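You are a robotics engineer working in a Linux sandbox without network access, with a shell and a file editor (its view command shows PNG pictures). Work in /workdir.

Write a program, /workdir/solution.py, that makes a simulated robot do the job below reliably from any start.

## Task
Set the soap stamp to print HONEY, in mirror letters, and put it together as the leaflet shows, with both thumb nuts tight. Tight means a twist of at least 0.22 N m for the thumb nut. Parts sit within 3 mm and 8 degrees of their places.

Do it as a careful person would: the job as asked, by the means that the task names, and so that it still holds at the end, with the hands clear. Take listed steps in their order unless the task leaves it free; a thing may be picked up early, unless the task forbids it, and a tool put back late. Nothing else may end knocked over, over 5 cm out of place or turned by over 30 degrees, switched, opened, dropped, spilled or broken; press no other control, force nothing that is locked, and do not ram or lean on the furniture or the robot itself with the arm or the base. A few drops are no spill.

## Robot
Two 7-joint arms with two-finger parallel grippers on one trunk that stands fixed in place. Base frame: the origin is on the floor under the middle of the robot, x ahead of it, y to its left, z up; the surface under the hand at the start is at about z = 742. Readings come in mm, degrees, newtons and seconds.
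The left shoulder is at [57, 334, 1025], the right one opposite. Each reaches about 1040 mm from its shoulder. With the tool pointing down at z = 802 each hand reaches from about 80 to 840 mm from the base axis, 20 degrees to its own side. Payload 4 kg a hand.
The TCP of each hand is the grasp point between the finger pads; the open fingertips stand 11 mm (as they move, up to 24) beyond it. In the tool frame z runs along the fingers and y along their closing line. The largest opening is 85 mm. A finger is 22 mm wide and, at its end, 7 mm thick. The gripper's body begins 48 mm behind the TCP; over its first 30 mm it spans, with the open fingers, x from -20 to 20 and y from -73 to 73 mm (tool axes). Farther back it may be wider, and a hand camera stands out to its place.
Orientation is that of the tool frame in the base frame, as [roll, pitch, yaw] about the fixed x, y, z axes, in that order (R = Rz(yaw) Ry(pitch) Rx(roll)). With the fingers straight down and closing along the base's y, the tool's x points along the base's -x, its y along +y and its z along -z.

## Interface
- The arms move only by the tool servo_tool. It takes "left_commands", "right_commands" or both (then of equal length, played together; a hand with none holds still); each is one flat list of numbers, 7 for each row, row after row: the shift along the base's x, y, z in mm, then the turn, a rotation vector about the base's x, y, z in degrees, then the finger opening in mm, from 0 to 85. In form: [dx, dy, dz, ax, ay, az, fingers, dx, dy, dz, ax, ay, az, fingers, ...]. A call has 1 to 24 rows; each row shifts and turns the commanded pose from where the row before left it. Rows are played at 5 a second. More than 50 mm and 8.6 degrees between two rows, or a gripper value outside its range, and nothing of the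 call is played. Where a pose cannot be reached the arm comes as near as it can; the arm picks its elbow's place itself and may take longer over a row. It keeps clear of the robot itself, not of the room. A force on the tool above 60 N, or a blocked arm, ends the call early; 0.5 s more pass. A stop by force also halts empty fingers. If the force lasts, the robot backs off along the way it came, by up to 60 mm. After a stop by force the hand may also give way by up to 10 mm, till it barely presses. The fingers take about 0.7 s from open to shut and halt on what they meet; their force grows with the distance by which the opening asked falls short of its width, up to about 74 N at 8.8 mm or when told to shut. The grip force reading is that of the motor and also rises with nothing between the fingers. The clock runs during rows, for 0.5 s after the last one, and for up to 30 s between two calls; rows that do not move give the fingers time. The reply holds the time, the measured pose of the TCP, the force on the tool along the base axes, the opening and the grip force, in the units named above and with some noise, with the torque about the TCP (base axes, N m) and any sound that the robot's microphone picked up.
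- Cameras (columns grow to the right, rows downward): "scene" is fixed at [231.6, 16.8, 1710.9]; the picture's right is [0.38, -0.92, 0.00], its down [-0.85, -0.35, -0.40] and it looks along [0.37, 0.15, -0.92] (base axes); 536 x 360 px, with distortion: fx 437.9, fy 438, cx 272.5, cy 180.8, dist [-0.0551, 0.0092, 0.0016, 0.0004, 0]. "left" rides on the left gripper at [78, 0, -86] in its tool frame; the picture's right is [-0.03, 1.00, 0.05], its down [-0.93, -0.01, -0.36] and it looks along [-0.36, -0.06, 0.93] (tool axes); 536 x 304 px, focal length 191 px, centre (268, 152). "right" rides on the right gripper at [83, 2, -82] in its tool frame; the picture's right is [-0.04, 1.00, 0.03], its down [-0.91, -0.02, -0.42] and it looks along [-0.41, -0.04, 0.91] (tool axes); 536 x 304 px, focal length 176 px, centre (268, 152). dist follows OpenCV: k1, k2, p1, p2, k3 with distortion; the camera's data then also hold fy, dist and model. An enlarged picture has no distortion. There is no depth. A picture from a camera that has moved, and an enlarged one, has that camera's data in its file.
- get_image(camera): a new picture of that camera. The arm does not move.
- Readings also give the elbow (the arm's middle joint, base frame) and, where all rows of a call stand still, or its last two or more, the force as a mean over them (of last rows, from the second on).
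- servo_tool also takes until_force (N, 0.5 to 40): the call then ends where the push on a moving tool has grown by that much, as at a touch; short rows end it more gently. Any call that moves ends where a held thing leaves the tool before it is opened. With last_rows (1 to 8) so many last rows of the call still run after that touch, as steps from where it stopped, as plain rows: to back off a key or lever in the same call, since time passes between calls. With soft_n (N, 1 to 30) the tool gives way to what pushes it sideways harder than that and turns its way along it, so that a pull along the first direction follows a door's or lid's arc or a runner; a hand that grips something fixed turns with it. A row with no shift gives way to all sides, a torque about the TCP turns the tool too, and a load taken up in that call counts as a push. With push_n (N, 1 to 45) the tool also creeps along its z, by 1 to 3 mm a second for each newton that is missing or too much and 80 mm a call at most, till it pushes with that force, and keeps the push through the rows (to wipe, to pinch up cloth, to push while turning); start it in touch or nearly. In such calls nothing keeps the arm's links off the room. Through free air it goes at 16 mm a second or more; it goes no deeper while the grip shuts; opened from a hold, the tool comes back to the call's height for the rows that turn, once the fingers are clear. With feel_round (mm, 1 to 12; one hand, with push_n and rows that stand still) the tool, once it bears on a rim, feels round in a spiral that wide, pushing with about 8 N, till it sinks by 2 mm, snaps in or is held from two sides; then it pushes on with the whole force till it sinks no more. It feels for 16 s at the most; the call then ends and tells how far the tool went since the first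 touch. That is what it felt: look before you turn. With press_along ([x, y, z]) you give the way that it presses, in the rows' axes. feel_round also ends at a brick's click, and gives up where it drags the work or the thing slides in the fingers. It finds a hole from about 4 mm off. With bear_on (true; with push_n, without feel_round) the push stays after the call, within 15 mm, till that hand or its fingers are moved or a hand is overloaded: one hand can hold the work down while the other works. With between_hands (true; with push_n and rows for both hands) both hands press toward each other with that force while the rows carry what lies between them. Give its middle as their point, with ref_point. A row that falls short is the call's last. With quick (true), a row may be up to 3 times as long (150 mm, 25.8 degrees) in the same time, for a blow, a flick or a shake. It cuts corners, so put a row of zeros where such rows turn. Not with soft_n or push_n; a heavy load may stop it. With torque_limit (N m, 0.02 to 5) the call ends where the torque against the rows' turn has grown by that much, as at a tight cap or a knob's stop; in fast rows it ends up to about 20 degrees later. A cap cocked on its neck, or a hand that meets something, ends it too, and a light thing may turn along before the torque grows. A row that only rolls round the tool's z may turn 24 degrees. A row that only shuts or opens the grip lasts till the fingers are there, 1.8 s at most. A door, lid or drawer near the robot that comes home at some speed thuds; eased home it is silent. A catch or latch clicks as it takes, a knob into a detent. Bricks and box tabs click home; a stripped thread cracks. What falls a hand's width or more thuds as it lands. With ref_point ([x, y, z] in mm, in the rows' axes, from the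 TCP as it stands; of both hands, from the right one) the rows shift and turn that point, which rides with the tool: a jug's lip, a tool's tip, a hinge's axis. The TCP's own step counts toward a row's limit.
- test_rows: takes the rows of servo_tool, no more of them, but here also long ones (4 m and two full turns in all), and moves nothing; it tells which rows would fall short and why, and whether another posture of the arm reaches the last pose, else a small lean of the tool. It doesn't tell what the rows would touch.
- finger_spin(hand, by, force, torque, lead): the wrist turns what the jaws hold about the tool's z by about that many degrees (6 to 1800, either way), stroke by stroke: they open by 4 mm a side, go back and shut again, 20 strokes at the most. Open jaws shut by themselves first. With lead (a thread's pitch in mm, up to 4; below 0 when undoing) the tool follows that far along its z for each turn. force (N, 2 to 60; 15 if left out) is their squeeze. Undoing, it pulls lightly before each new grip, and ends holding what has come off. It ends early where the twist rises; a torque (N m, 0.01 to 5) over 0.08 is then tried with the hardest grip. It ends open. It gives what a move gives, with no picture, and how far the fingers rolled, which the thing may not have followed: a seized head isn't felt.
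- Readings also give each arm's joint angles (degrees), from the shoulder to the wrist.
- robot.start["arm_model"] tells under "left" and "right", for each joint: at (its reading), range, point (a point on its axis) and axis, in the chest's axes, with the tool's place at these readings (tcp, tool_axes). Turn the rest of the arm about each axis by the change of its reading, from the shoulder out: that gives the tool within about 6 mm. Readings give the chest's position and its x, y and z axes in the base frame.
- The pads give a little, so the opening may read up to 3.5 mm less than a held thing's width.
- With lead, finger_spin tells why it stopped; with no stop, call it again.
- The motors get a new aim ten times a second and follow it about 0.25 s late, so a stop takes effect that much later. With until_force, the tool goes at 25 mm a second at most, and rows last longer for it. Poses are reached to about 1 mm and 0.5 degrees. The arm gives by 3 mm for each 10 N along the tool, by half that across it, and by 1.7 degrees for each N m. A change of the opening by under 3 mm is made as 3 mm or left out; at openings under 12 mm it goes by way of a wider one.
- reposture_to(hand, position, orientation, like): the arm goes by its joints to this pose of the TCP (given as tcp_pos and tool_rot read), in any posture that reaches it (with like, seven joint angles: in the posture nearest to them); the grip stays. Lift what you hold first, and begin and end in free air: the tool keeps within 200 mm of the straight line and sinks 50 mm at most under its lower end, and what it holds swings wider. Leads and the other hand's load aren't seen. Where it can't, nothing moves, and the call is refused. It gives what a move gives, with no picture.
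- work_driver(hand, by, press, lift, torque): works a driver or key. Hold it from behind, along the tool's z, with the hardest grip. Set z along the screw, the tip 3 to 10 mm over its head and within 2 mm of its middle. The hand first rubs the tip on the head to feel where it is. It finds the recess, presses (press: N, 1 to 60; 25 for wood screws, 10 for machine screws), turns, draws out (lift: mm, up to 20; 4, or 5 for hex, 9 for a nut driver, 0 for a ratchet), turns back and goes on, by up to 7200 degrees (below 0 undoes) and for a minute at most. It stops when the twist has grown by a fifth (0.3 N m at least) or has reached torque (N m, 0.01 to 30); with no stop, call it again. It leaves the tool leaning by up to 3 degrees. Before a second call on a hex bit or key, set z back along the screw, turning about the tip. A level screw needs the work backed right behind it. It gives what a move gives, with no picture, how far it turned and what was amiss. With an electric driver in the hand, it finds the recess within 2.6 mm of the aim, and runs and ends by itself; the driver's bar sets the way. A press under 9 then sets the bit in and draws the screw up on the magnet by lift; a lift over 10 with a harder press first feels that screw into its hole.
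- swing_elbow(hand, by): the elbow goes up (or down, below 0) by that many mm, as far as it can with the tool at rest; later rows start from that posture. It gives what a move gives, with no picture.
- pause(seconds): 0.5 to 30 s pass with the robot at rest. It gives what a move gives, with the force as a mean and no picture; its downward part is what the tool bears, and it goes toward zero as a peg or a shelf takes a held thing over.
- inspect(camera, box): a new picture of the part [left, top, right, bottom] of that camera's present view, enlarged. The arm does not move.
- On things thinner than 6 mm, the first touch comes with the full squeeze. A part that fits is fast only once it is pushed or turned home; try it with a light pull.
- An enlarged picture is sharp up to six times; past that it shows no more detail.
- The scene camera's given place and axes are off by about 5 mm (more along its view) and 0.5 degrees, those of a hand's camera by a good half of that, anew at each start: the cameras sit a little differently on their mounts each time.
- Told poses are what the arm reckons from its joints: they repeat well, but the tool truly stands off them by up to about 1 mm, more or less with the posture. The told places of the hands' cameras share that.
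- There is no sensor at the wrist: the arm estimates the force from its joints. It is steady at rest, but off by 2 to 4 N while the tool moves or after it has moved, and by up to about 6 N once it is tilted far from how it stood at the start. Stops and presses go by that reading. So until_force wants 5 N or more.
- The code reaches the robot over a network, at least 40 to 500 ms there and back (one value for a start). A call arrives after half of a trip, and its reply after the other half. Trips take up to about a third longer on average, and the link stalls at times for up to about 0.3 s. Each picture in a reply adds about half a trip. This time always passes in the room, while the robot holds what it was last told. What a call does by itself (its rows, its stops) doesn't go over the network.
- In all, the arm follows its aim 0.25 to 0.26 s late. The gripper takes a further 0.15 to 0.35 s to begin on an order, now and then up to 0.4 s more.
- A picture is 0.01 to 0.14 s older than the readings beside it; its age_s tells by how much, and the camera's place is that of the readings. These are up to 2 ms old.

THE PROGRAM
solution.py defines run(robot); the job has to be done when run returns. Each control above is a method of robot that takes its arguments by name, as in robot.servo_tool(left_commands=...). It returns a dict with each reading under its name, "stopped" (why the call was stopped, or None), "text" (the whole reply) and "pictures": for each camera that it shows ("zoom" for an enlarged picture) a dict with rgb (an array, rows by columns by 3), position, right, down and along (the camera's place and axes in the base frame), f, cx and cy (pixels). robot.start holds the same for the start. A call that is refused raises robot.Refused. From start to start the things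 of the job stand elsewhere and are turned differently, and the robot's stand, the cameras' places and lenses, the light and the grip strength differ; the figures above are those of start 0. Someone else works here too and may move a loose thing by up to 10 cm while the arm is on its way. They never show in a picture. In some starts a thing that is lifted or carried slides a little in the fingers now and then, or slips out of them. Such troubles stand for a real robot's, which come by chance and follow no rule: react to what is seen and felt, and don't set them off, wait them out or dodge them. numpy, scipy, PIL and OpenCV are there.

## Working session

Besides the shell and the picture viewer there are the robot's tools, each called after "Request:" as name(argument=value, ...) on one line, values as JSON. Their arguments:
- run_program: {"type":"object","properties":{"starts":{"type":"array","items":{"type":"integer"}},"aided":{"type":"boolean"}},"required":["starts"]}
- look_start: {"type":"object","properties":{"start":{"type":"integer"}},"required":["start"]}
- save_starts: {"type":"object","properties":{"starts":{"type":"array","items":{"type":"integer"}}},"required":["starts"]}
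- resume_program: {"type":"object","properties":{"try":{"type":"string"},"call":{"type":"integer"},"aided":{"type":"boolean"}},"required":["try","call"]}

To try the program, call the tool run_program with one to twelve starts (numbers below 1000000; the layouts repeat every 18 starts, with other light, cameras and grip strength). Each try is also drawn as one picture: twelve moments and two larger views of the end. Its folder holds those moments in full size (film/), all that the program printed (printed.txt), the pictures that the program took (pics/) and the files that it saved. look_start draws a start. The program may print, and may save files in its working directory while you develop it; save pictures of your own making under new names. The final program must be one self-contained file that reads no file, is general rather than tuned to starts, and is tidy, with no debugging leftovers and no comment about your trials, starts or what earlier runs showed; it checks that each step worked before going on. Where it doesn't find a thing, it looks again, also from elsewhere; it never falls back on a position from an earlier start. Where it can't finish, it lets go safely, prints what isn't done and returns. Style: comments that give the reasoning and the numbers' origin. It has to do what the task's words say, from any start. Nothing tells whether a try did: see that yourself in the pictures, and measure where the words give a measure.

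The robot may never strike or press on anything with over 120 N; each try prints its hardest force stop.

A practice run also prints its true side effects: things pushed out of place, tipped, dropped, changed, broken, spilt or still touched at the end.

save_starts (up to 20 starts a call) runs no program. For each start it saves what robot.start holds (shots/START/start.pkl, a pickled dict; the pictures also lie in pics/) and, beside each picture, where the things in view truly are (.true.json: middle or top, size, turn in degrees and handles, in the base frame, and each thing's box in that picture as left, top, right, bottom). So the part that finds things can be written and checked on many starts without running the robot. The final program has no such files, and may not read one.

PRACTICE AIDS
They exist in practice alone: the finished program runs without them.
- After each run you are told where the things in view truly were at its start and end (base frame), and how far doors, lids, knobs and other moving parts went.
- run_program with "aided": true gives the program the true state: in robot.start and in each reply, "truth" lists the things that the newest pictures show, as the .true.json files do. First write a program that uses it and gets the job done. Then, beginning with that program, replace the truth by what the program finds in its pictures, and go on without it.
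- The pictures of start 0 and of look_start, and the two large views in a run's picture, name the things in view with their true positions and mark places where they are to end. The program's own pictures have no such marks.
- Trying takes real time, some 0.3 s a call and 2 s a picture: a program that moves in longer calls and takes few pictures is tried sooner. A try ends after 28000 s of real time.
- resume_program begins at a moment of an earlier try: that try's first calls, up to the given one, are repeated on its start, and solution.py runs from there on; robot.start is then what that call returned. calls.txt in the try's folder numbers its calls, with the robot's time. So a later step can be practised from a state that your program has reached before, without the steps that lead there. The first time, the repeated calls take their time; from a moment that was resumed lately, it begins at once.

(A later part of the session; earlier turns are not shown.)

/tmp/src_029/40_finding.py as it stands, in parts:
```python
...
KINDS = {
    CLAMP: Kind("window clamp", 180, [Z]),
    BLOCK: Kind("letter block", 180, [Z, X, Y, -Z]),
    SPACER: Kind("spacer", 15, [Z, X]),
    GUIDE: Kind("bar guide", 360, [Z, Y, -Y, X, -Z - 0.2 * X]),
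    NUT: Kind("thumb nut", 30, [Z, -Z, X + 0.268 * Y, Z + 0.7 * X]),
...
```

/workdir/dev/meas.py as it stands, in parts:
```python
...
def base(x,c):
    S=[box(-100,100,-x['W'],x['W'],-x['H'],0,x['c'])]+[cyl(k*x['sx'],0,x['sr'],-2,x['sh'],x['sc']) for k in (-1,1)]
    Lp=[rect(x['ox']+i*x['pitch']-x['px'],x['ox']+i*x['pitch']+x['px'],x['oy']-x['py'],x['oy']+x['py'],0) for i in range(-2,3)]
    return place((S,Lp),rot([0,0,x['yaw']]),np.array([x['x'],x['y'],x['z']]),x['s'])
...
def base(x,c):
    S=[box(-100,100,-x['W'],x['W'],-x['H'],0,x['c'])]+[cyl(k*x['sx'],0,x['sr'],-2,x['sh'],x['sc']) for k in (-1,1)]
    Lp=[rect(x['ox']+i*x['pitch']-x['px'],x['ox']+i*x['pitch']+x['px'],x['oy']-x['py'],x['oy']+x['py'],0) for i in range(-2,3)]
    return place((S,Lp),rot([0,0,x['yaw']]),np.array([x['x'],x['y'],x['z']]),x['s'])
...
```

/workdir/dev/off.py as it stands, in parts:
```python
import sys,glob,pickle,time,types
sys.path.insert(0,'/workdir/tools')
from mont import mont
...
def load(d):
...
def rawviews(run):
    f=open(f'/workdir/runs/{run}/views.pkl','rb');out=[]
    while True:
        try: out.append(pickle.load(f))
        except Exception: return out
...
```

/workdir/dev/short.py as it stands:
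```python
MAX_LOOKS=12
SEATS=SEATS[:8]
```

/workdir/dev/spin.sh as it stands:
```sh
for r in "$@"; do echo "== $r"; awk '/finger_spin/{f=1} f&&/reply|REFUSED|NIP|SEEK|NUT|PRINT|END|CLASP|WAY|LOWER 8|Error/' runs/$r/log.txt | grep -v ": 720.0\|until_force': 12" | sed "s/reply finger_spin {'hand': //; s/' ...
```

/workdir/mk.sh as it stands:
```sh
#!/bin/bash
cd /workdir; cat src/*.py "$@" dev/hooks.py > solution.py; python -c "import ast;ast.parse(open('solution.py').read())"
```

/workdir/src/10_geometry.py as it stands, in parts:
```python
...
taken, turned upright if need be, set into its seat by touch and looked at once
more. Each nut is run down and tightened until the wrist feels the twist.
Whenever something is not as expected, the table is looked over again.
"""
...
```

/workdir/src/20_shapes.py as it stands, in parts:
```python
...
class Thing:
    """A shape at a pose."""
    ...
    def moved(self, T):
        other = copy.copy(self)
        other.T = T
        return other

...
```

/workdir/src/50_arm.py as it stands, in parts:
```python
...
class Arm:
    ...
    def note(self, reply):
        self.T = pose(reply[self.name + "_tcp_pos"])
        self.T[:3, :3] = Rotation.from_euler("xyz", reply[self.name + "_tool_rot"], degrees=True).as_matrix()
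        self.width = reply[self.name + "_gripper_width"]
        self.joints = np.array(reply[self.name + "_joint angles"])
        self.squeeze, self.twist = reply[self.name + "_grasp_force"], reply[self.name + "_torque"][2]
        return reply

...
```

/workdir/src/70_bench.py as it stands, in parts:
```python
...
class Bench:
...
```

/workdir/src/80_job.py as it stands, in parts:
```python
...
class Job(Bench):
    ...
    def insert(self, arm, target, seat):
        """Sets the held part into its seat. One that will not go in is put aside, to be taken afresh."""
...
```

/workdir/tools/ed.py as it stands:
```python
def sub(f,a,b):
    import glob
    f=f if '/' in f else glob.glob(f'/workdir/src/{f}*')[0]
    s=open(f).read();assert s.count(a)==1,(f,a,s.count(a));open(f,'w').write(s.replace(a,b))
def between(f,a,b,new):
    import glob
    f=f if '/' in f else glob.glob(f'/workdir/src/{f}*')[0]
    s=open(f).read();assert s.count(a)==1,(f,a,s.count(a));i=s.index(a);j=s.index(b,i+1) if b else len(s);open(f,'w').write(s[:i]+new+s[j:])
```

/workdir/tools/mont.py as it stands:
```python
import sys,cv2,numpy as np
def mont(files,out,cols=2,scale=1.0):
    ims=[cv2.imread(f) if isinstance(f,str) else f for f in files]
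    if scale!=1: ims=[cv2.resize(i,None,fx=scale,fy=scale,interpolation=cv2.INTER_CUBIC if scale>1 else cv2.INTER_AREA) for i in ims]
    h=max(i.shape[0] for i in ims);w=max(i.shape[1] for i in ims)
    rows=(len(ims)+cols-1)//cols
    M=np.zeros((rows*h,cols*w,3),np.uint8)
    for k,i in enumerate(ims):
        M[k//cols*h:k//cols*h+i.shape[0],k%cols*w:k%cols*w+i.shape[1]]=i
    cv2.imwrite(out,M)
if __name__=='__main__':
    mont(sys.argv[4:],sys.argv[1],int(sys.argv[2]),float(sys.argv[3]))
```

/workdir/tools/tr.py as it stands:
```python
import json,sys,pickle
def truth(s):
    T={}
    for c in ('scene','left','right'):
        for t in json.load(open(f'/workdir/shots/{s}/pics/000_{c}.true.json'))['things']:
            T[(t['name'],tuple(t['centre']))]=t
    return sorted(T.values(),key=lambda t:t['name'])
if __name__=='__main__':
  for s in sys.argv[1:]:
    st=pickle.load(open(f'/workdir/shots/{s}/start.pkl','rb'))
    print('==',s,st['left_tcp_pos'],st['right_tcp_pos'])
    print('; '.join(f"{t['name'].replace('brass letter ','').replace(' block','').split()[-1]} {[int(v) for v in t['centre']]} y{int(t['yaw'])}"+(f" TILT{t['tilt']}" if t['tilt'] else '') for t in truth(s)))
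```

Request:
resume_program(try="030_start62", call=972, aided=true)

```text
start 62: the program crashed; ended at 893 s after 0 calls; force stops 0; side effects: none; picture: runs/032_start62/film.png
truly, at the start (base frame, mm): stamp base middle [618.0, 147.0, 768.0], turned -31.0 degrees; brass letter h block middle [689.0, 396.0, 764.0], turned 89.0 degrees; brass letter o block middle [760.0, 400.0, 756.0], turned -160.0 degrees; brass letter n block middle [751.0, 329.0, 746.0], turned -6.0 degrees; brass letter e block middle [575.0, 370.0, 764.0], turned 2.0 degrees; brass letter y block middle [770.0, 351.0, 756.0], turned -111.0 degrees; window clamp middle [699.0, -121.0, 766.0], turned 97.0 degrees; black spacer middle [554.0, -114.0, 754.0], turned 52.0 degrees; red bar guide middle [620.0, -79.0, 758.0], turned 40.0 degrees; black spacer middle [712.0, 10.0, 746.0], turned -106.0 degrees; red bar guide middle [636.0, -165.0, 758.0], turned 89.0 degrees; thumb nut middle [598.0, 4.0, 747.0], turned 53.0 degrees; thumb nut middle [573.0, -266.0, 756.0], turned 66.0 degrees; brass letter l block middle [608.0, 341.0, 764.0], turned 89.0 degrees; brass letter k block middle [609.0, 379.0, 764.0], turned -91.0 degrees; type board middle [651.0, 359.0, 747.0], turned -91.0 degrees
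truly, at the end (base frame, mm): stamp base middle [618.0, 147.0, 768.0], turned -31.0 degrees; brass letter h block middle [642.0, 133.0, 768.0], turned 149.0 degrees; brass letter o block middle [630.0, 140.0, 768.0], turned 149.0 degrees; brass letter n block middle [618.0, 147.0, 768.0], turned 149.0 degrees; brass letter e block middle [606.0, 155.0, 768.0], turned -31.0 degrees; brass letter y block middle [593.0, 162.0, 768.0], turned -31.0 degrees; window clamp middle [724.0, -11.0, 751.0], turned 128.0 degrees; black spacer middle [678.0, 111.0, 765.0], turned 67.0 degrees; red bar guide middle [620.0, -79.0, 758.0], turned 40.0 degrees; black spacer middle [558.0, 184.0, 765.0], turned -77.0 degrees; red bar guide middle [636.0, -165.0, 758.0], turned 89.0 degrees; thumb nut middle [598.0, 4.0, 747.0], turned 53.0 degrees; thumb nut middle [573.0, -266.0, 756.0], turned 66.0 degrees; brass letter k block middle [609.0, 379.0, 764.0], turned -91.0 degrees; brass letter l block middle [608.0, 341.0, 764.0], turned 89.0 degrees; type board middle [651.0, 359.0, 747.0], turned -91.0 degrees
Traceback (most recent call last):
  File "solution.py", line 1774, in run
    try: _run(_R)
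         ~~~~^^^^
  File "solution.py", line 1694, in run
    job = Job(robot)
  File "solution.py", line 1734, in w
    r=f(*a,**k)
  File "solution.py", line 1194, in __init__
    self.arms = [Arm(robot, "left"), Arm(robot, "right")]
                 ~~~^^^^^^^^^^^^^^^
  File "solution.py", line 859, in __init__
    picture = robot.start["pictures"][name]
              ~~~~~~~~~~~~~~~~~~~~~~~^^^^^^
KeyError: 'left'
```

```bash
cd /workdir && rm -rf runs/*/pics; cut -c1-200 runs/032*/log.txt | grep -v "^    [A-Za-z_]* \[" | tail -40
```

```text
[0 0 v-1] Traceback (most recent call last):
  File "solution.py", line 1774, in run
    try: _run(_R)
         ~~~~^^^^
  File "solution.py", line 1694, in run
    job = Job(robot)
  File "solution.py", line 1734, in w
    r=f(*a,**k)
  File "solution.py", line 1194, in __init__
    self.arms = [Arm(robot, "left"), Arm(robot, "right")]
                 ~~~^^^^^^^^^^^^^^^
  File "solution.py", line 859, in __init__
    picture = robot.start["pictures"][name]
              ~~~~~~~~~~~~~~~~~~~~~~~^^^^^^
KeyError: 'left'

[0 0 v-1] END real 0 cpu 1 mem 89
```

```bash
cd /workdir && cat > dev/mkres.py <<'EOF'
# python dev/mkres.py run view_index  -> dev/res.py : restores the job's state as of that view
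exec(open('/workdir/dev/off.py').read())
run,i=sys.argv[1],int(sys.argv[2]);R=rawviews(run);c=R[i]
st,L=pickle.load(open(f'/workdir/runs/{run}/rec.pkl','rb'))
blob=pickle.dumps((st,{k:c[k] for k in('things','mounted','table')},{h:[(r['mount'],r['palette']) for r in R if r['arm']==h][-1] for h in('left','right')}))
open('/workdir/dev/res.py','w').write(f'''
import pickle as _p0,types as _ty
_st,_c,_M=_p0.loads({blob!r})
_init=Bench.__init__
def _ri(j,robot):
    _init(j,_ty.SimpleNamespace(start=_st))
    for a in j.arms:
        a.robot=robot;a.note(robot.start);a.mount,a.palette=_M[a.name];a.opening=min(85,a.width)
    T=[]
    for p in _c['things']:
        t=Thing(globals()[p[0]],p[1],p[2]);t.letter,t.score=p[3:];T.append(t)
    m=_c['mounted'];j.table=_c['table'];j.base=T[0];j.origin=j.base.T[:3,3];j.mounted=[t.moved(inv(j.base.T)@t.T) for t in T[1:1+m]]
    j.fixtures=[t for t in T[1+m:] if t.shape not in KINDS];j.loose=[t for t in T[1+m:] if t.shape in KINDS]
Bench.__init__=_ri
''')
EOF
python dev/mkres.py 030_start62 122; printf 'SEATS=SEATS[:8]\n' > dev/short.py; ./mk.sh dev/short.py dev/res.py
```

```text
(no output)
```

Request:
resume_program(try="030_start62", call=972, aided=true)

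```text
start 62: the program ran to its end; ended at 1065 s after 241 calls; force stops 0; side effects: none; picture: runs/033_start62/film.png
truly, at the start (base frame, mm): stamp base middle [618.0, 147.0, 768.0], turned -31.0 degrees; brass letter h block middle [689.0, 396.0, 764.0], turned 89.0 degrees; brass letter o block middle [760.0, 400.0, 756.0], turned -160.0 degrees; brass letter n block middle [751.0, 329.0, 746.0], turned -6.0 degrees; brass letter e block middle [575.0, 370.0, 764.0], turned 2.0 degrees; brass letter y block middle [770.0, 351.0, 756.0], turned -111.0 degrees; window clamp middle [699.0, -121.0, 766.0], turned 97.0 degrees; black spacer middle [554.0, -114.0, 754.0], turned 52.0 degrees; red bar guide middle [620.0, -79.0, 758.0], turned 40.0 degrees; black spacer middle [712.0, 10.0, 746.0], turned -106.0 degrees; red bar guide middle [636.0, -165.0, 758.0], turned 89.0 degrees; thumb nut middle [598.0, 4.0, 747.0], turned 53.0 degrees; thumb nut middle [573.0, -266.0, 756.0], turned 66.0 degrees; brass letter l block middle [608.0, 341.0, 764.0], turned 89.0 degrees; brass letter k block middle [609.0, 379.0, 764.0], turned -91.0 degrees; type board middle [651.0, 359.0, 747.0], turned -91.0 degrees
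truly, at the end (base frame, mm): stamp base middle [618.0, 147.0, 768.0], turned -31.0 degrees; brass letter h block middle [642.0, 133.0, 768.0], turned 149.0 degrees; brass letter o block middle [630.0, 140.0, 768.0], turned 149.0 degrees; brass letter n block middle [618.0, 147.0, 768.0], turned 149.0 degrees; brass letter e block middle [606.0, 155.0, 768.0], turned -31.0 degrees; brass letter y block middle [593.0, 162.0, 768.0], turned -31.0 degrees; window clamp middle [618.0, 147.0, 777.0], turned 149.0 degrees; black spacer middle [678.0, 111.0, 765.0], turned 67.0 degrees; red bar guide middle [620.0, -79.0, 758.0], turned 40.0 degrees; red bar guide middle [636.0, -165.0, 758.0], turned 89.0 degrees; thumb nut middle [598.0, 4.0, 747.0], turned 53.0 degrees; thumb nut middle [573.0, -266.0, 756.0], turned 66.0 degrees; brass letter k block middle [609.0, 379.0, 764.0], turned -91.0 degrees; brass letter l block middle [608.0, 341.0, 764.0], turned 89.0 degrees; type board middle [651.0, 359.0, 747.0], turned -91.0 degrees
The stamp is set to HONEY and both nuts are tight.
```

```bash
cd /workdir && rm -rf runs/*/pics; cut -c1-200 runs/033*/log.txt | grep -v "^    [A-Za-z_]* \[" | tail -40
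```

```text
[181 978 v15]   SEEK d [-0.1  0.   0. ] 4.44 max 0.1
[181 978 v15] STOCK table 740.1 size 0.940 wall 685
[181 978 v15] PLAN left clamp [724.3 -10.7 750.8] y127.8 t14.8 s0.51 -> clamp [617.6 148.1 776.3] y148.9 t0.0 s0.00 w47.0 tilt 16/7 tip [56.7  0.   5.6] final
[192 1016 v17]   SEEN clamp [723.7 -10.7 750.8] y127.8 t14.8 s0.60 d [-0.6 -0.  -0.1]
[202 1026 v18]   HOLD w45.9/47.0 off [-1.2  0.   1.1] r0.3
[214 1036 v19]   SLIDE [-0.   0.2] r0.0
[214 1036 v19]   SEEK d [-0.6 -0.1 -0.1] 3.75 max 0.8
[221 1042 v20]   SLIDE [-0.   0.2] r-0.3
[221 1042 v20]   BASE d [-0.5 -0.1 -0.1]
[227 1051 v20]   LOWER 12 short 0.6 [0.4 0.2] F [-1.2, 4.0, 7.4]
[240 1061 v22]   SEEN clamp [617.4 147.7 776.3] y148.8 t0.0 s0.70 d [-0.1 -0.4  0.1]
[240 1061 v22]   SITS True [ 0.3 -0.3  0. ]
[240 1061 v22]   SITS True [ 0.3 -0.3  0. ]
[241 1065 v22] PRINT The stamp is set to HONEY and both nuts are tight.
[241 1065 v22] END real 156 cpu 34 mem 408
```

```bash
cd /workdir && python - <<'EOF'
import sys;sys.path.insert(0,'/workdir/tools')
from ed import *
sub('10','''more. Each nut is run down and tightened until the wrist feels the twist.
''','''more. Each nut is run down and tightened until the wrist feels the twist; where
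the stamp turns along with it, the other hand holds the stamp still.
''')
EOF
./mk.sh; awk 'length>120' src/*.py
```

```text
(no output)
```

Request:
run_program(starts=[54,56,57,58,59,60])

```text
start 54: the program ran to its end; ended at 1565 s after 867 calls; force stops 0; side effects: none; picture: runs/034_start54/film.png
truly, at the start (base frame, mm): stamp base middle [576.0, 135.0, 772.0], turned -91.0 degrees; brass letter h block middle [680.0, 387.0, 768.0], turned 153.0 degrees; brass letter o block middle [626.0, 330.0, 768.0], turned 80.0 degrees; brass letter n block middle [538.0, 326.0, 768.0], turned 80.0 degrees; brass letter e block middle [508.0, 254.0, 759.0], turned 68.0 degrees; brass letter y block middle [553.0, 254.0, 759.0], turned 101.0 degrees; window clamp middle [643.0, -143.0, 767.0], turned 70.0 degrees; black spacer middle [528.0, -71.0, 756.0], turned 174.0 degrees; red bar guide middle [584.0, -65.0, 760.0], turned -80.0 degrees; black spacer middle [635.0, 11.0, 748.0], turned -17.0 degrees; red bar guide middle [556.0, -158.0, 760.0], turned -14.0 degrees; thumb nut middle [572.0, 0.0, 750.0], turned 124.0 degrees; thumb nut middle [457.0, -153.0, 754.0], turned 87.0 degrees; brass letter l block middle [545.0, 366.0, 768.0], turned 80.0 degrees; brass letter k block middle [552.0, 406.0, 768.0], turned -100.0 degrees; type board middle [593.0, 378.0, 750.0], turned -100.0 degrees
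truly, at the end (base frame, mm): stamp base middle [576.0, 135.0, 772.0], turned -91.0 degrees; brass letter h block middle [576.0, 105.0, 773.0], turned 89.0 degrees; brass letter o block middle [576.0, 120.0, 773.0], turned 89.0 degrees; brass letter n block middle [576.0, 135.0, 773.0], turned 89.0 degrees; brass letter e block middle [576.0, 151.0, 773.0], turned -91.0 degrees; brass letter y block middle [576.0, 165.0, 773.0], turned -91.0 degrees; window clamp middle [576.0, 136.0, 782.0], turned 89.0 degrees; black spacer middle [575.0, 60.0, 770.0], turned 173.0 degrees; red bar guide middle [575.0, 72.0, 792.0], turned -90.0 degrees; black spacer middle [577.0, 210.0, 770.0], turned -16.0 degrees; red bar guide middle [577.0, 198.0, 792.0], turned 89.0 degrees; thumb nut middle [577.0, 210.0, 802.0], turned -23.0 degrees; thumb nut middle [575.0, 60.0, 802.0], turned 161.0 degrees; brass letter k block middle [552.0, 406.0, 768.0], turned -100.0 degrees; brass letter l block middle [545.0, 366.0, 768.0], turned 80.0 degrees; type board middle [593.0, 378.0, 750.0], turned -100.0 degrees
The stamp is set to HONEY and both nuts are tight.

start 56: the program ran to its end; ended at 1224 s after 868 calls; force stops 0; side effects: none; picture: runs/034_start56/film.png
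truly, at the start (base frame, mm): stamp base middle [552.0, 1.0, 760.0], turned 17.0 degrees; brass letter h block middle [660.0, 156.0, 748.0], turned 178.0 degrees; brass letter o block middle [739.0, 260.0, 748.0], turned -67.0 degrees; brass letter n block middle [703.0, 146.0, 748.0], turned -134.0 degrees; brass letter e block middle [586.0, 323.0, 756.0], turned -103.0 degrees; brass letter y block middle [711.0, 217.0, 748.0], turned -111.0 degrees; window clamp middle [668.0, -221.0, 756.0], turned 102.0 degrees; black spacer middle [524.0, -179.0, 746.0], turned -57.0 degrees; red bar guide middle [583.0, -153.0, 749.0], turned 107.0 degrees; black spacer middle [520.0, -225.0, 746.0], turned 32.0 degrees; red bar guide middle [584.0, -277.0, 749.0], turned -133.0 degrees; thumb nut middle [508.0, -126.0, 747.0], turned 100.0 degrees; thumb nut middle [713.0, -207.0, 742.0], turned -137.0 degrees; brass letter l block middle [573.0, 249.0, 756.0], turned 80.0 degrees; brass letter k block middle [579.0, 286.0, 756.0], turned -100.0 degrees; type board middle [618.0, 260.0, 739.0], turned -100.0 degrees
truly, at the end (base frame, mm): stamp base middle [552.0, 5.0, 760.0], turned 13.0 degrees; brass letter h block middle [525.0, -1.0, 760.0], turned -167.0 degrees; brass letter o block middle [538.0, 2.0, 760.0], turned 13.0 degrees; brass letter n block middle [552.0, 5.0, 760.0], turned -167.0 degrees; brass letter e block middle [566.0, 9.0, 760.0], turned -167.0 degrees; brass letter y block middle [579.0, 12.0, 760.0], turned -167.0 degrees; window clamp middle [552.0, 6.0, 769.0], turned 13.0 degrees; black spacer middle [484.0, -10.0, 757.0], turned -41.0 degrees; red bar guide middle [495.0, -8.0, 778.0], turned -166.0 degrees; black spacer middle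 [619.0, 22.0, 757.0], turned 33.0 degrees; red bar guide middle [609.0, 19.0, 778.0], turned 13.0 degrees; thumb nut middle [620.0, 21.0, 788.0], turned 149.0 degrees; thumb nut middle [484.0, -11.0, 788.0], turned -32.0 degrees; brass letter k block middle [579.0, 286.0, 756.0], turned -100.0 degrees; brass letter l block middle [573.0, 249.0, 756.0], turned 80.0 degrees; type board middle [618.0, 260.0, 739.0], turned -100.0 degrees
The stamp is set to HONEY and both nuts are tight.

start 57: the program ran to its end; ended at 2547 s after 1353 calls; force stops 0; side effects: none; picture: runs/034_start57/film.png
truly, at the start (base frame, mm): stamp base middle [664.0, -10.0, 767.0], turned -1.0 degrees; brass letter h block middle [768.0, 142.0, 755.0], turned 2.0 degrees; brass letter o block middle [550.0, 267.0, 746.0], turned 27.0 degrees; brass letter n block middle [633.0, 127.0, 756.0], turned -112.0 degrees; brass letter e block middle [614.0, 276.0, 763.0], turned 92.0 degrees; brass letter y block middle [752.0, 228.0, 755.0], turned 64.0 degrees; window clamp middle [733.0, -247.0, 763.0], turned 96.0 degrees; black spacer middle [575.0, -228.0, 753.0], turned 77.0 degrees; red bar guide middle [654.0, -183.0, 756.0], turned -81.0 degrees; black spacer middle [591.0, -293.0, 753.0], turned 7.0 degrees; red bar guide middle [650.0, -283.0, 756.0], turned -94.0 degrees; thumb nut middle [605.0, -175.0, 754.0], turned -130.0 degrees; thumb nut middle [557.0, -335.0, 754.0], turned 128.0 degrees; brass letter l block middle [616.0, 202.0, 763.0], turned 92.0 degrees; brass letter k block middle [615.0, 239.0, 763.0], turned -88.0 degrees; type board middle [657.0, 222.0, 747.0], turned -88.0 degrees
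truly, at the end (base frame, mm): stamp base middle [625.0, -7.0, 767.0], turned -3.0 degrees; brass letter h block middle [652.0, -8.0, 767.0], turned -3.0 degrees; brass letter o block middle [639.0, -7.0, 768.0], turned 176.0 degrees; brass letter n block middle [625.0, -7.0, 767.0], turned -3.0 degrees; brass letter e block middle [611.0, -6.0, 768.0], turned -2.0 degrees; brass letter y block middle [597.0, -5.0, 767.0], turned -2.0 degrees; window clamp middle [624.0, -6.0, 776.0], turned -3.0 degrees; black spacer middle [556.0, -3.0, 765.0], turned 90.0 degrees; red bar guide middle [682.0, -9.0, 785.0], turned -3.0 degrees; black spacer middle [693.0, -10.0, 765.0], turned 20.0 degrees; red bar guide middle [568.0, -4.0, 785.0], turned 178.0 degrees; thumb nut middle [693.0, -10.0, 795.0], turned 116.0 degrees; thumb nut middle [556.0, -3.0, 795.0], turned 95.0 degrees; brass letter k block middle [615.0, 239.0, 763.0], turned -88.0 degrees; brass letter l block middle [616.0, 202.0, 763.0], turned 92.0 degrees; type board middle [657.0, 222.0, 747.0], turned -88.0 degrees
Looking again: the letter block E has slipped out of the fingers.
Looking again: the thumb nut has slipped out of the fingers.
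The stamp is set to HONEY and both nuts are tight.

start 58: the program ran to its end; ended at 1456 s after 819 calls; force stops 0; side effects: none; picture: runs/034_start58/film.png
truly, at the start (base frame, mm): stamp base middle [575.0, 112.0, 775.0], turned 146.0 degrees; brass letter h block middle [763.0, 365.0, 763.0], turned -7.0 degrees; brass letter o block middle [731.0, 230.0, 763.0], turned 61.0 degrees; brass letter n block middle [618.0, 238.0, 763.0], turned -113.0 degrees; brass letter e block middle [684.0, 242.0, 763.0], turned -62.0 degrees; brass letter y block middle [744.0, 315.0, 763.0], turned -56.0 degrees; window clamp middle [652.0, -172.0, 772.0], turned 76.0 degrees; black spacer middle [504.0, -121.0, 761.0], turned 94.0 degrees; red bar guide middle [585.0, -98.0, 764.0], turned -135.0 degrees; black spacer middle [618.0, -15.0, 753.0], turned -44.0 degrees; red bar guide middle [569.0, -186.0, 764.0], turned 140.0 degrees; thumb nut middle [520.0, -65.0, 762.0], turned -119.0 degrees; thumb nut middle [552.0, -238.0, 762.0], turned -82.0 degrees; fittings board middle [600.0, -149.0, 757.0], turned -97.0 degrees; brass letter l block middle [592.0, 400.0, 771.0], turned 27.0 degrees; type board middle [629.0, 371.0, 754.0], turned -153.0 degrees
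truly, at the end (base frame, mm): stamp base middle [575.0, 112.0, 775.0], turned 146.0 degrees; brass letter h block middle [599.0, 97.0, 776.0], turned -34.0 degrees; brass letter o block middle [587.0, 104.0, 776.0], turned -34.0 degrees; brass letter n block middle [575.0, 112.0, 776.0], turned 146.0 degrees; brass letter e block middle [563.0, 120.0, 776.0], turned -34.0 degrees; brass letter y block middle [551.0, 128.0, 776.0], turned -34.0 degrees; window clamp middle [575.0, 112.0, 784.0], turned -34.0 degrees; black spacer middle [634.0, 73.0, 773.0], turned 119.0 degrees; red bar guide middle [624.0, 79.0, 794.0], turned -34.0 degrees; black spacer middle [517.0, 152.0, 773.0], turned -30.0 degrees; red bar guide middle [526.0, 146.0, 794.0], turned 146.0 degrees; thumb nut middle [634.0, 73.0, 804.0], turned -38.0 degrees; thumb nut middle [516.0, 152.0, 804.0], turned -22.0 degrees; brass letter l block middle [592.0, 400.0, 771.0], turned 27.0 degrees; brass letter k block middle [626.0, 418.0, 771.0], turned -153.0 degrees; type board middle [629.0, 371.0, 754.0], turned -153.0 degrees
The stamp is set to HONEY and both nuts are tight.

start 59: the program ran to its end; ended at 1395 s after 866 calls; force stops 0; side effects: none; picture: runs/034_start59/film.png
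truly, at the start (base frame, mm): stamp base middle [650.0, 107.0, 770.0], turned -151.0 degrees; brass letter h block middle [752.0, 210.0, 758.0], turned -94.0 degrees; brass letter o block middle [722.0, 359.0, 758.0], turned 137.0 degrees; brass letter n block middle [630.0, 209.0, 758.0], turned 95.0 degrees; brass letter e block middle [573.0, 355.0, 766.0], turned 103.0 degrees; brass letter y block middle [748.0, 305.0, 758.0], turned -16.0 degrees; window clamp middle [757.0, -186.0, 765.0], turned 96.0 degrees; black spacer middle [622.0, -156.0, 755.0], turned -62.0 degrees; red bar guide middle [695.0, -164.0, 759.0], turned -73.0 degrees; black spacer middle [786.0, -29.0, 748.0], turned -113.0 degrees; red bar guide middle [689.0, -242.0, 759.0], turned 38.0 degrees; thumb nut middle [653.0, -43.0, 749.0], turned -93.0 degrees; thumb nut middle [616.0, -228.0, 757.0], turned 95.0 degrees; fittings board middle [696.0, -191.0, 751.0], turned -92.0 degrees; brass letter l block middle [590.0, 281.0, 766.0], turned 103.0 degrees; brass letter k block middle [582.0, 318.0, 766.0], turned -77.0 degrees
truly, at the end (base frame, mm): stamp base middle [653.0, 109.0, 770.0], turned -154.0 degrees; brass letter h block middle [627.0, 96.0, 771.0], turned 26.0 degrees; brass letter o block middle [640.0, 103.0, 771.0], turned -154.0 degrees; brass letter n block middle [653.0, 109.0, 771.0], turned -154.0 degrees; brass letter e block middle [666.0, 115.0, 771.0], turned -154.0 degrees; brass letter y block middle [679.0, 122.0, 771.0], turned -154.0 degrees; window clamp middle [653.0, 109.0, 779.0], turned 26.0 degrees; black spacer middle [590.0, 78.0, 768.0], turned -52.0 degrees; red bar guide middle [706.0, 135.0, 789.0], turned 26.0 degrees; black spacer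 middle [717.0, 141.0, 768.0], turned -120.0 degrees; red bar guide middle [601.0, 83.0, 789.0], turned -154.0 degrees; thumb nut middle [717.0, 140.0, 799.0], turned -69.0 degrees; thumb nut middle [590.0, 78.0, 799.0], turned 141.0 degrees; brass letter k block middle [582.0, 318.0, 766.0], turned -77.0 degrees; brass letter l block middle [590.0, 281.0, 766.0], turned 103.0 degrees; type board middle [628.0, 309.0, 749.0], turned -77.0 degrees
The stamp is set to HONEY and both nuts are tight.

start 60: the program ran to its end; ended at 1585 s after 1284 calls; force stops 0; side effects: none; picture: runs/034_start60/film.png
truly, at the start (base frame, mm): stamp base middle [624.0, 67.0, 773.0], turned 129.0 degrees; brass letter h block middle [762.0, 269.0, 760.0], turned 15.0 degrees; brass letter o block middle [732.0, 184.0, 760.0], turned -149.0 degrees; brass letter n block middle [769.0, 188.0, 760.0], turned 175.0 degrees; brass letter e block middle [571.0, 193.0, 760.0], turned 60.0 degrees; brass letter y block middle [683.0, 296.0, 768.0], turned -77.0 degrees; window clamp middle [707.0, -213.0, 770.0], turned 87.0 degrees; black spacer middle [640.0, -96.0, 758.0], turned 74.0 degrees; red bar guide middle [636.0, -158.0, 761.0], turned -10.0 degrees; black spacer middle [545.0, -188.0, 758.0], turned 3.0 degrees; red bar guide middle [627.0, -217.0, 761.0], turned 127.0 degrees; thumb nut middle [591.0, -89.0, 759.0], turned -146.0 degrees; thumb nut middle [541.0, -128.0, 759.0], turned 138.0 degrees; brass letter l block middle [607.0, 259.0, 768.0], turned 103.0 degrees; brass letter k block middle [598.0, 297.0, 768.0], turned -77.0 degrees; type board middle [645.0, 288.0, 751.0], turned -77.0 degrees
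truly, at the end (base frame, mm): stamp base middle [628.0, 67.0, 773.0], turned 124.0 degrees; brass letter h block middle [644.0, 43.0, 773.0], turned -56.0 degrees; brass letter o block middle [636.0, 55.0, 773.0], turned 124.0 degrees; brass letter n block middle [628.0, 67.0, 773.0], turned 124.0 degrees; brass letter e block middle [620.0, 79.0, 773.0], turned -56.0 degrees; brass letter y block middle [612.0, 91.0, 773.0], turned -56.0 degrees; window clamp middle [628.0, 66.0, 782.0], turned 124.0 degrees; black spacer middle [669.0, 7.0, 770.0], turned 75.0 degrees; red bar guide middle [662.0, 17.0, 792.0], turned -56.0 degrees; black spacer middle [587.0, 127.0, 770.0], turned 3.0 degrees; red bar guide middle [594.0, 117.0, 792.0], turned 125.0 degrees; thumb nut middle [669.0, 7.0, 801.0], turned -144.0 degrees; thumb nut middle [587.0, 126.0, 801.0], turned 158.0 degrees; brass letter k block middle [598.0, 297.0, 768.0], turned -77.0 degrees; brass letter l block middle [607.0, 259.0, 768.0], turned 103.0 degrees; type board middle [645.0, 288.0, 751.0], turned -77.0 degrees
Looking again: the bar guide has slipped out of the fingers.
Looking again: the bar guide has slipped out of the fingers.
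The stamp is set to HONEY and both nuts are tight.
```

```bash
cd /workdir && rm -rf runs/*/pics; for d in runs/034*; do echo $d; grep -E "PRINT|END|NUT|REFUSED|Traceback" $d/log.txt | cut -c1-150; done; bash dev/spin.sh runs/034*
```

```text
runs/034_start54
[759 1184 v100] NUT 2361.0
[866 1554 v114] NUT 2343.0
[867 1565 v114] PRINT The stamp is set to HONEY and both nuts are tight.
[867 1565 v114] END real 1875 cpu 95 mem 515
runs/034_start56
[759 916 v99] NUT 2086.0
[867 1217 v113] NUT 2077.0
[868 1224 v113] PRINT The stamp is set to HONEY and both nuts are tight.
[868 1224 v113] END real 1692 cpu 128 mem 596
runs/034_start57
[262 357 v31] PRINT Looking again: the letter block E has slipped out of the fingers.
[929 1414 v122] PRINT Looking again: the thumb nut has slipped out of the fingers.
[1241 2078 v148] NUT 2265.0
[1352 2536 v158] NUT 2284.0
[1353 2546 v158] PRINT The stamp is set to HONEY and both nuts are tight.
[1353 2546 v158] END real 3397 cpu 166 mem 495
runs/034_start58
[751 1140 v100] NUT 2437.0
[818 1447 v108] NUT 2430.0
[819 1456 v108] PRINT The stamp is set to HONEY and both nuts are tight.
[819 1456 v108] END real 1805 cpu 103 mem 554
runs/034_start59
[792 1085 v111] NUT 2446.0
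[865 1387 v119] NUT 2446.0
[866 1395 v119] PRINT The stamp is set to HONEY and both nuts are tight.
[866 1395 v119] END real 1612 cpu 98 mem 537
runs/034_start60
[596 583 v81] PRINT Looking again: the bar guide has slipped out of the fingers.
[796 718 v100] PRINT Looking again: the bar guide has slipped out of the fingers.
[1209 1295 v150] NUT 2122.0
[1283 1576 v158] NUT 2109.0
[1284 1585 v158] PRINT The stamp is set to HONEY and both nuts are tight.
[1284 1585 v158] END real 2146 cpu 200 mem 539
== runs/034_start54
== runs/034_start56
== runs/034_start57
== runs/034_start58
== runs/034_start59
== runs/034_start60
awk: fatal: cannot open file `runs/runs/034_start54/log.txt' for reading: No such file or directory
awk: fatal: cannot open file `runs/runs/034_start56/log.txt' for reading: No such file or directory
awk: fatal: cannot open file `runs/runs/034_start57/log.txt' for reading: No such file or directory
awk: fatal: cannot open file `runs/runs/034_start58/log.txt' for reading: No such file or directory
awk: fatal: cannot open file `runs/runs/034_start59/log.txt' for reading: No such file or directory
awk: fatal: cannot open file `runs/runs/034_start60/log.txt' for reading: No such file or directory
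```

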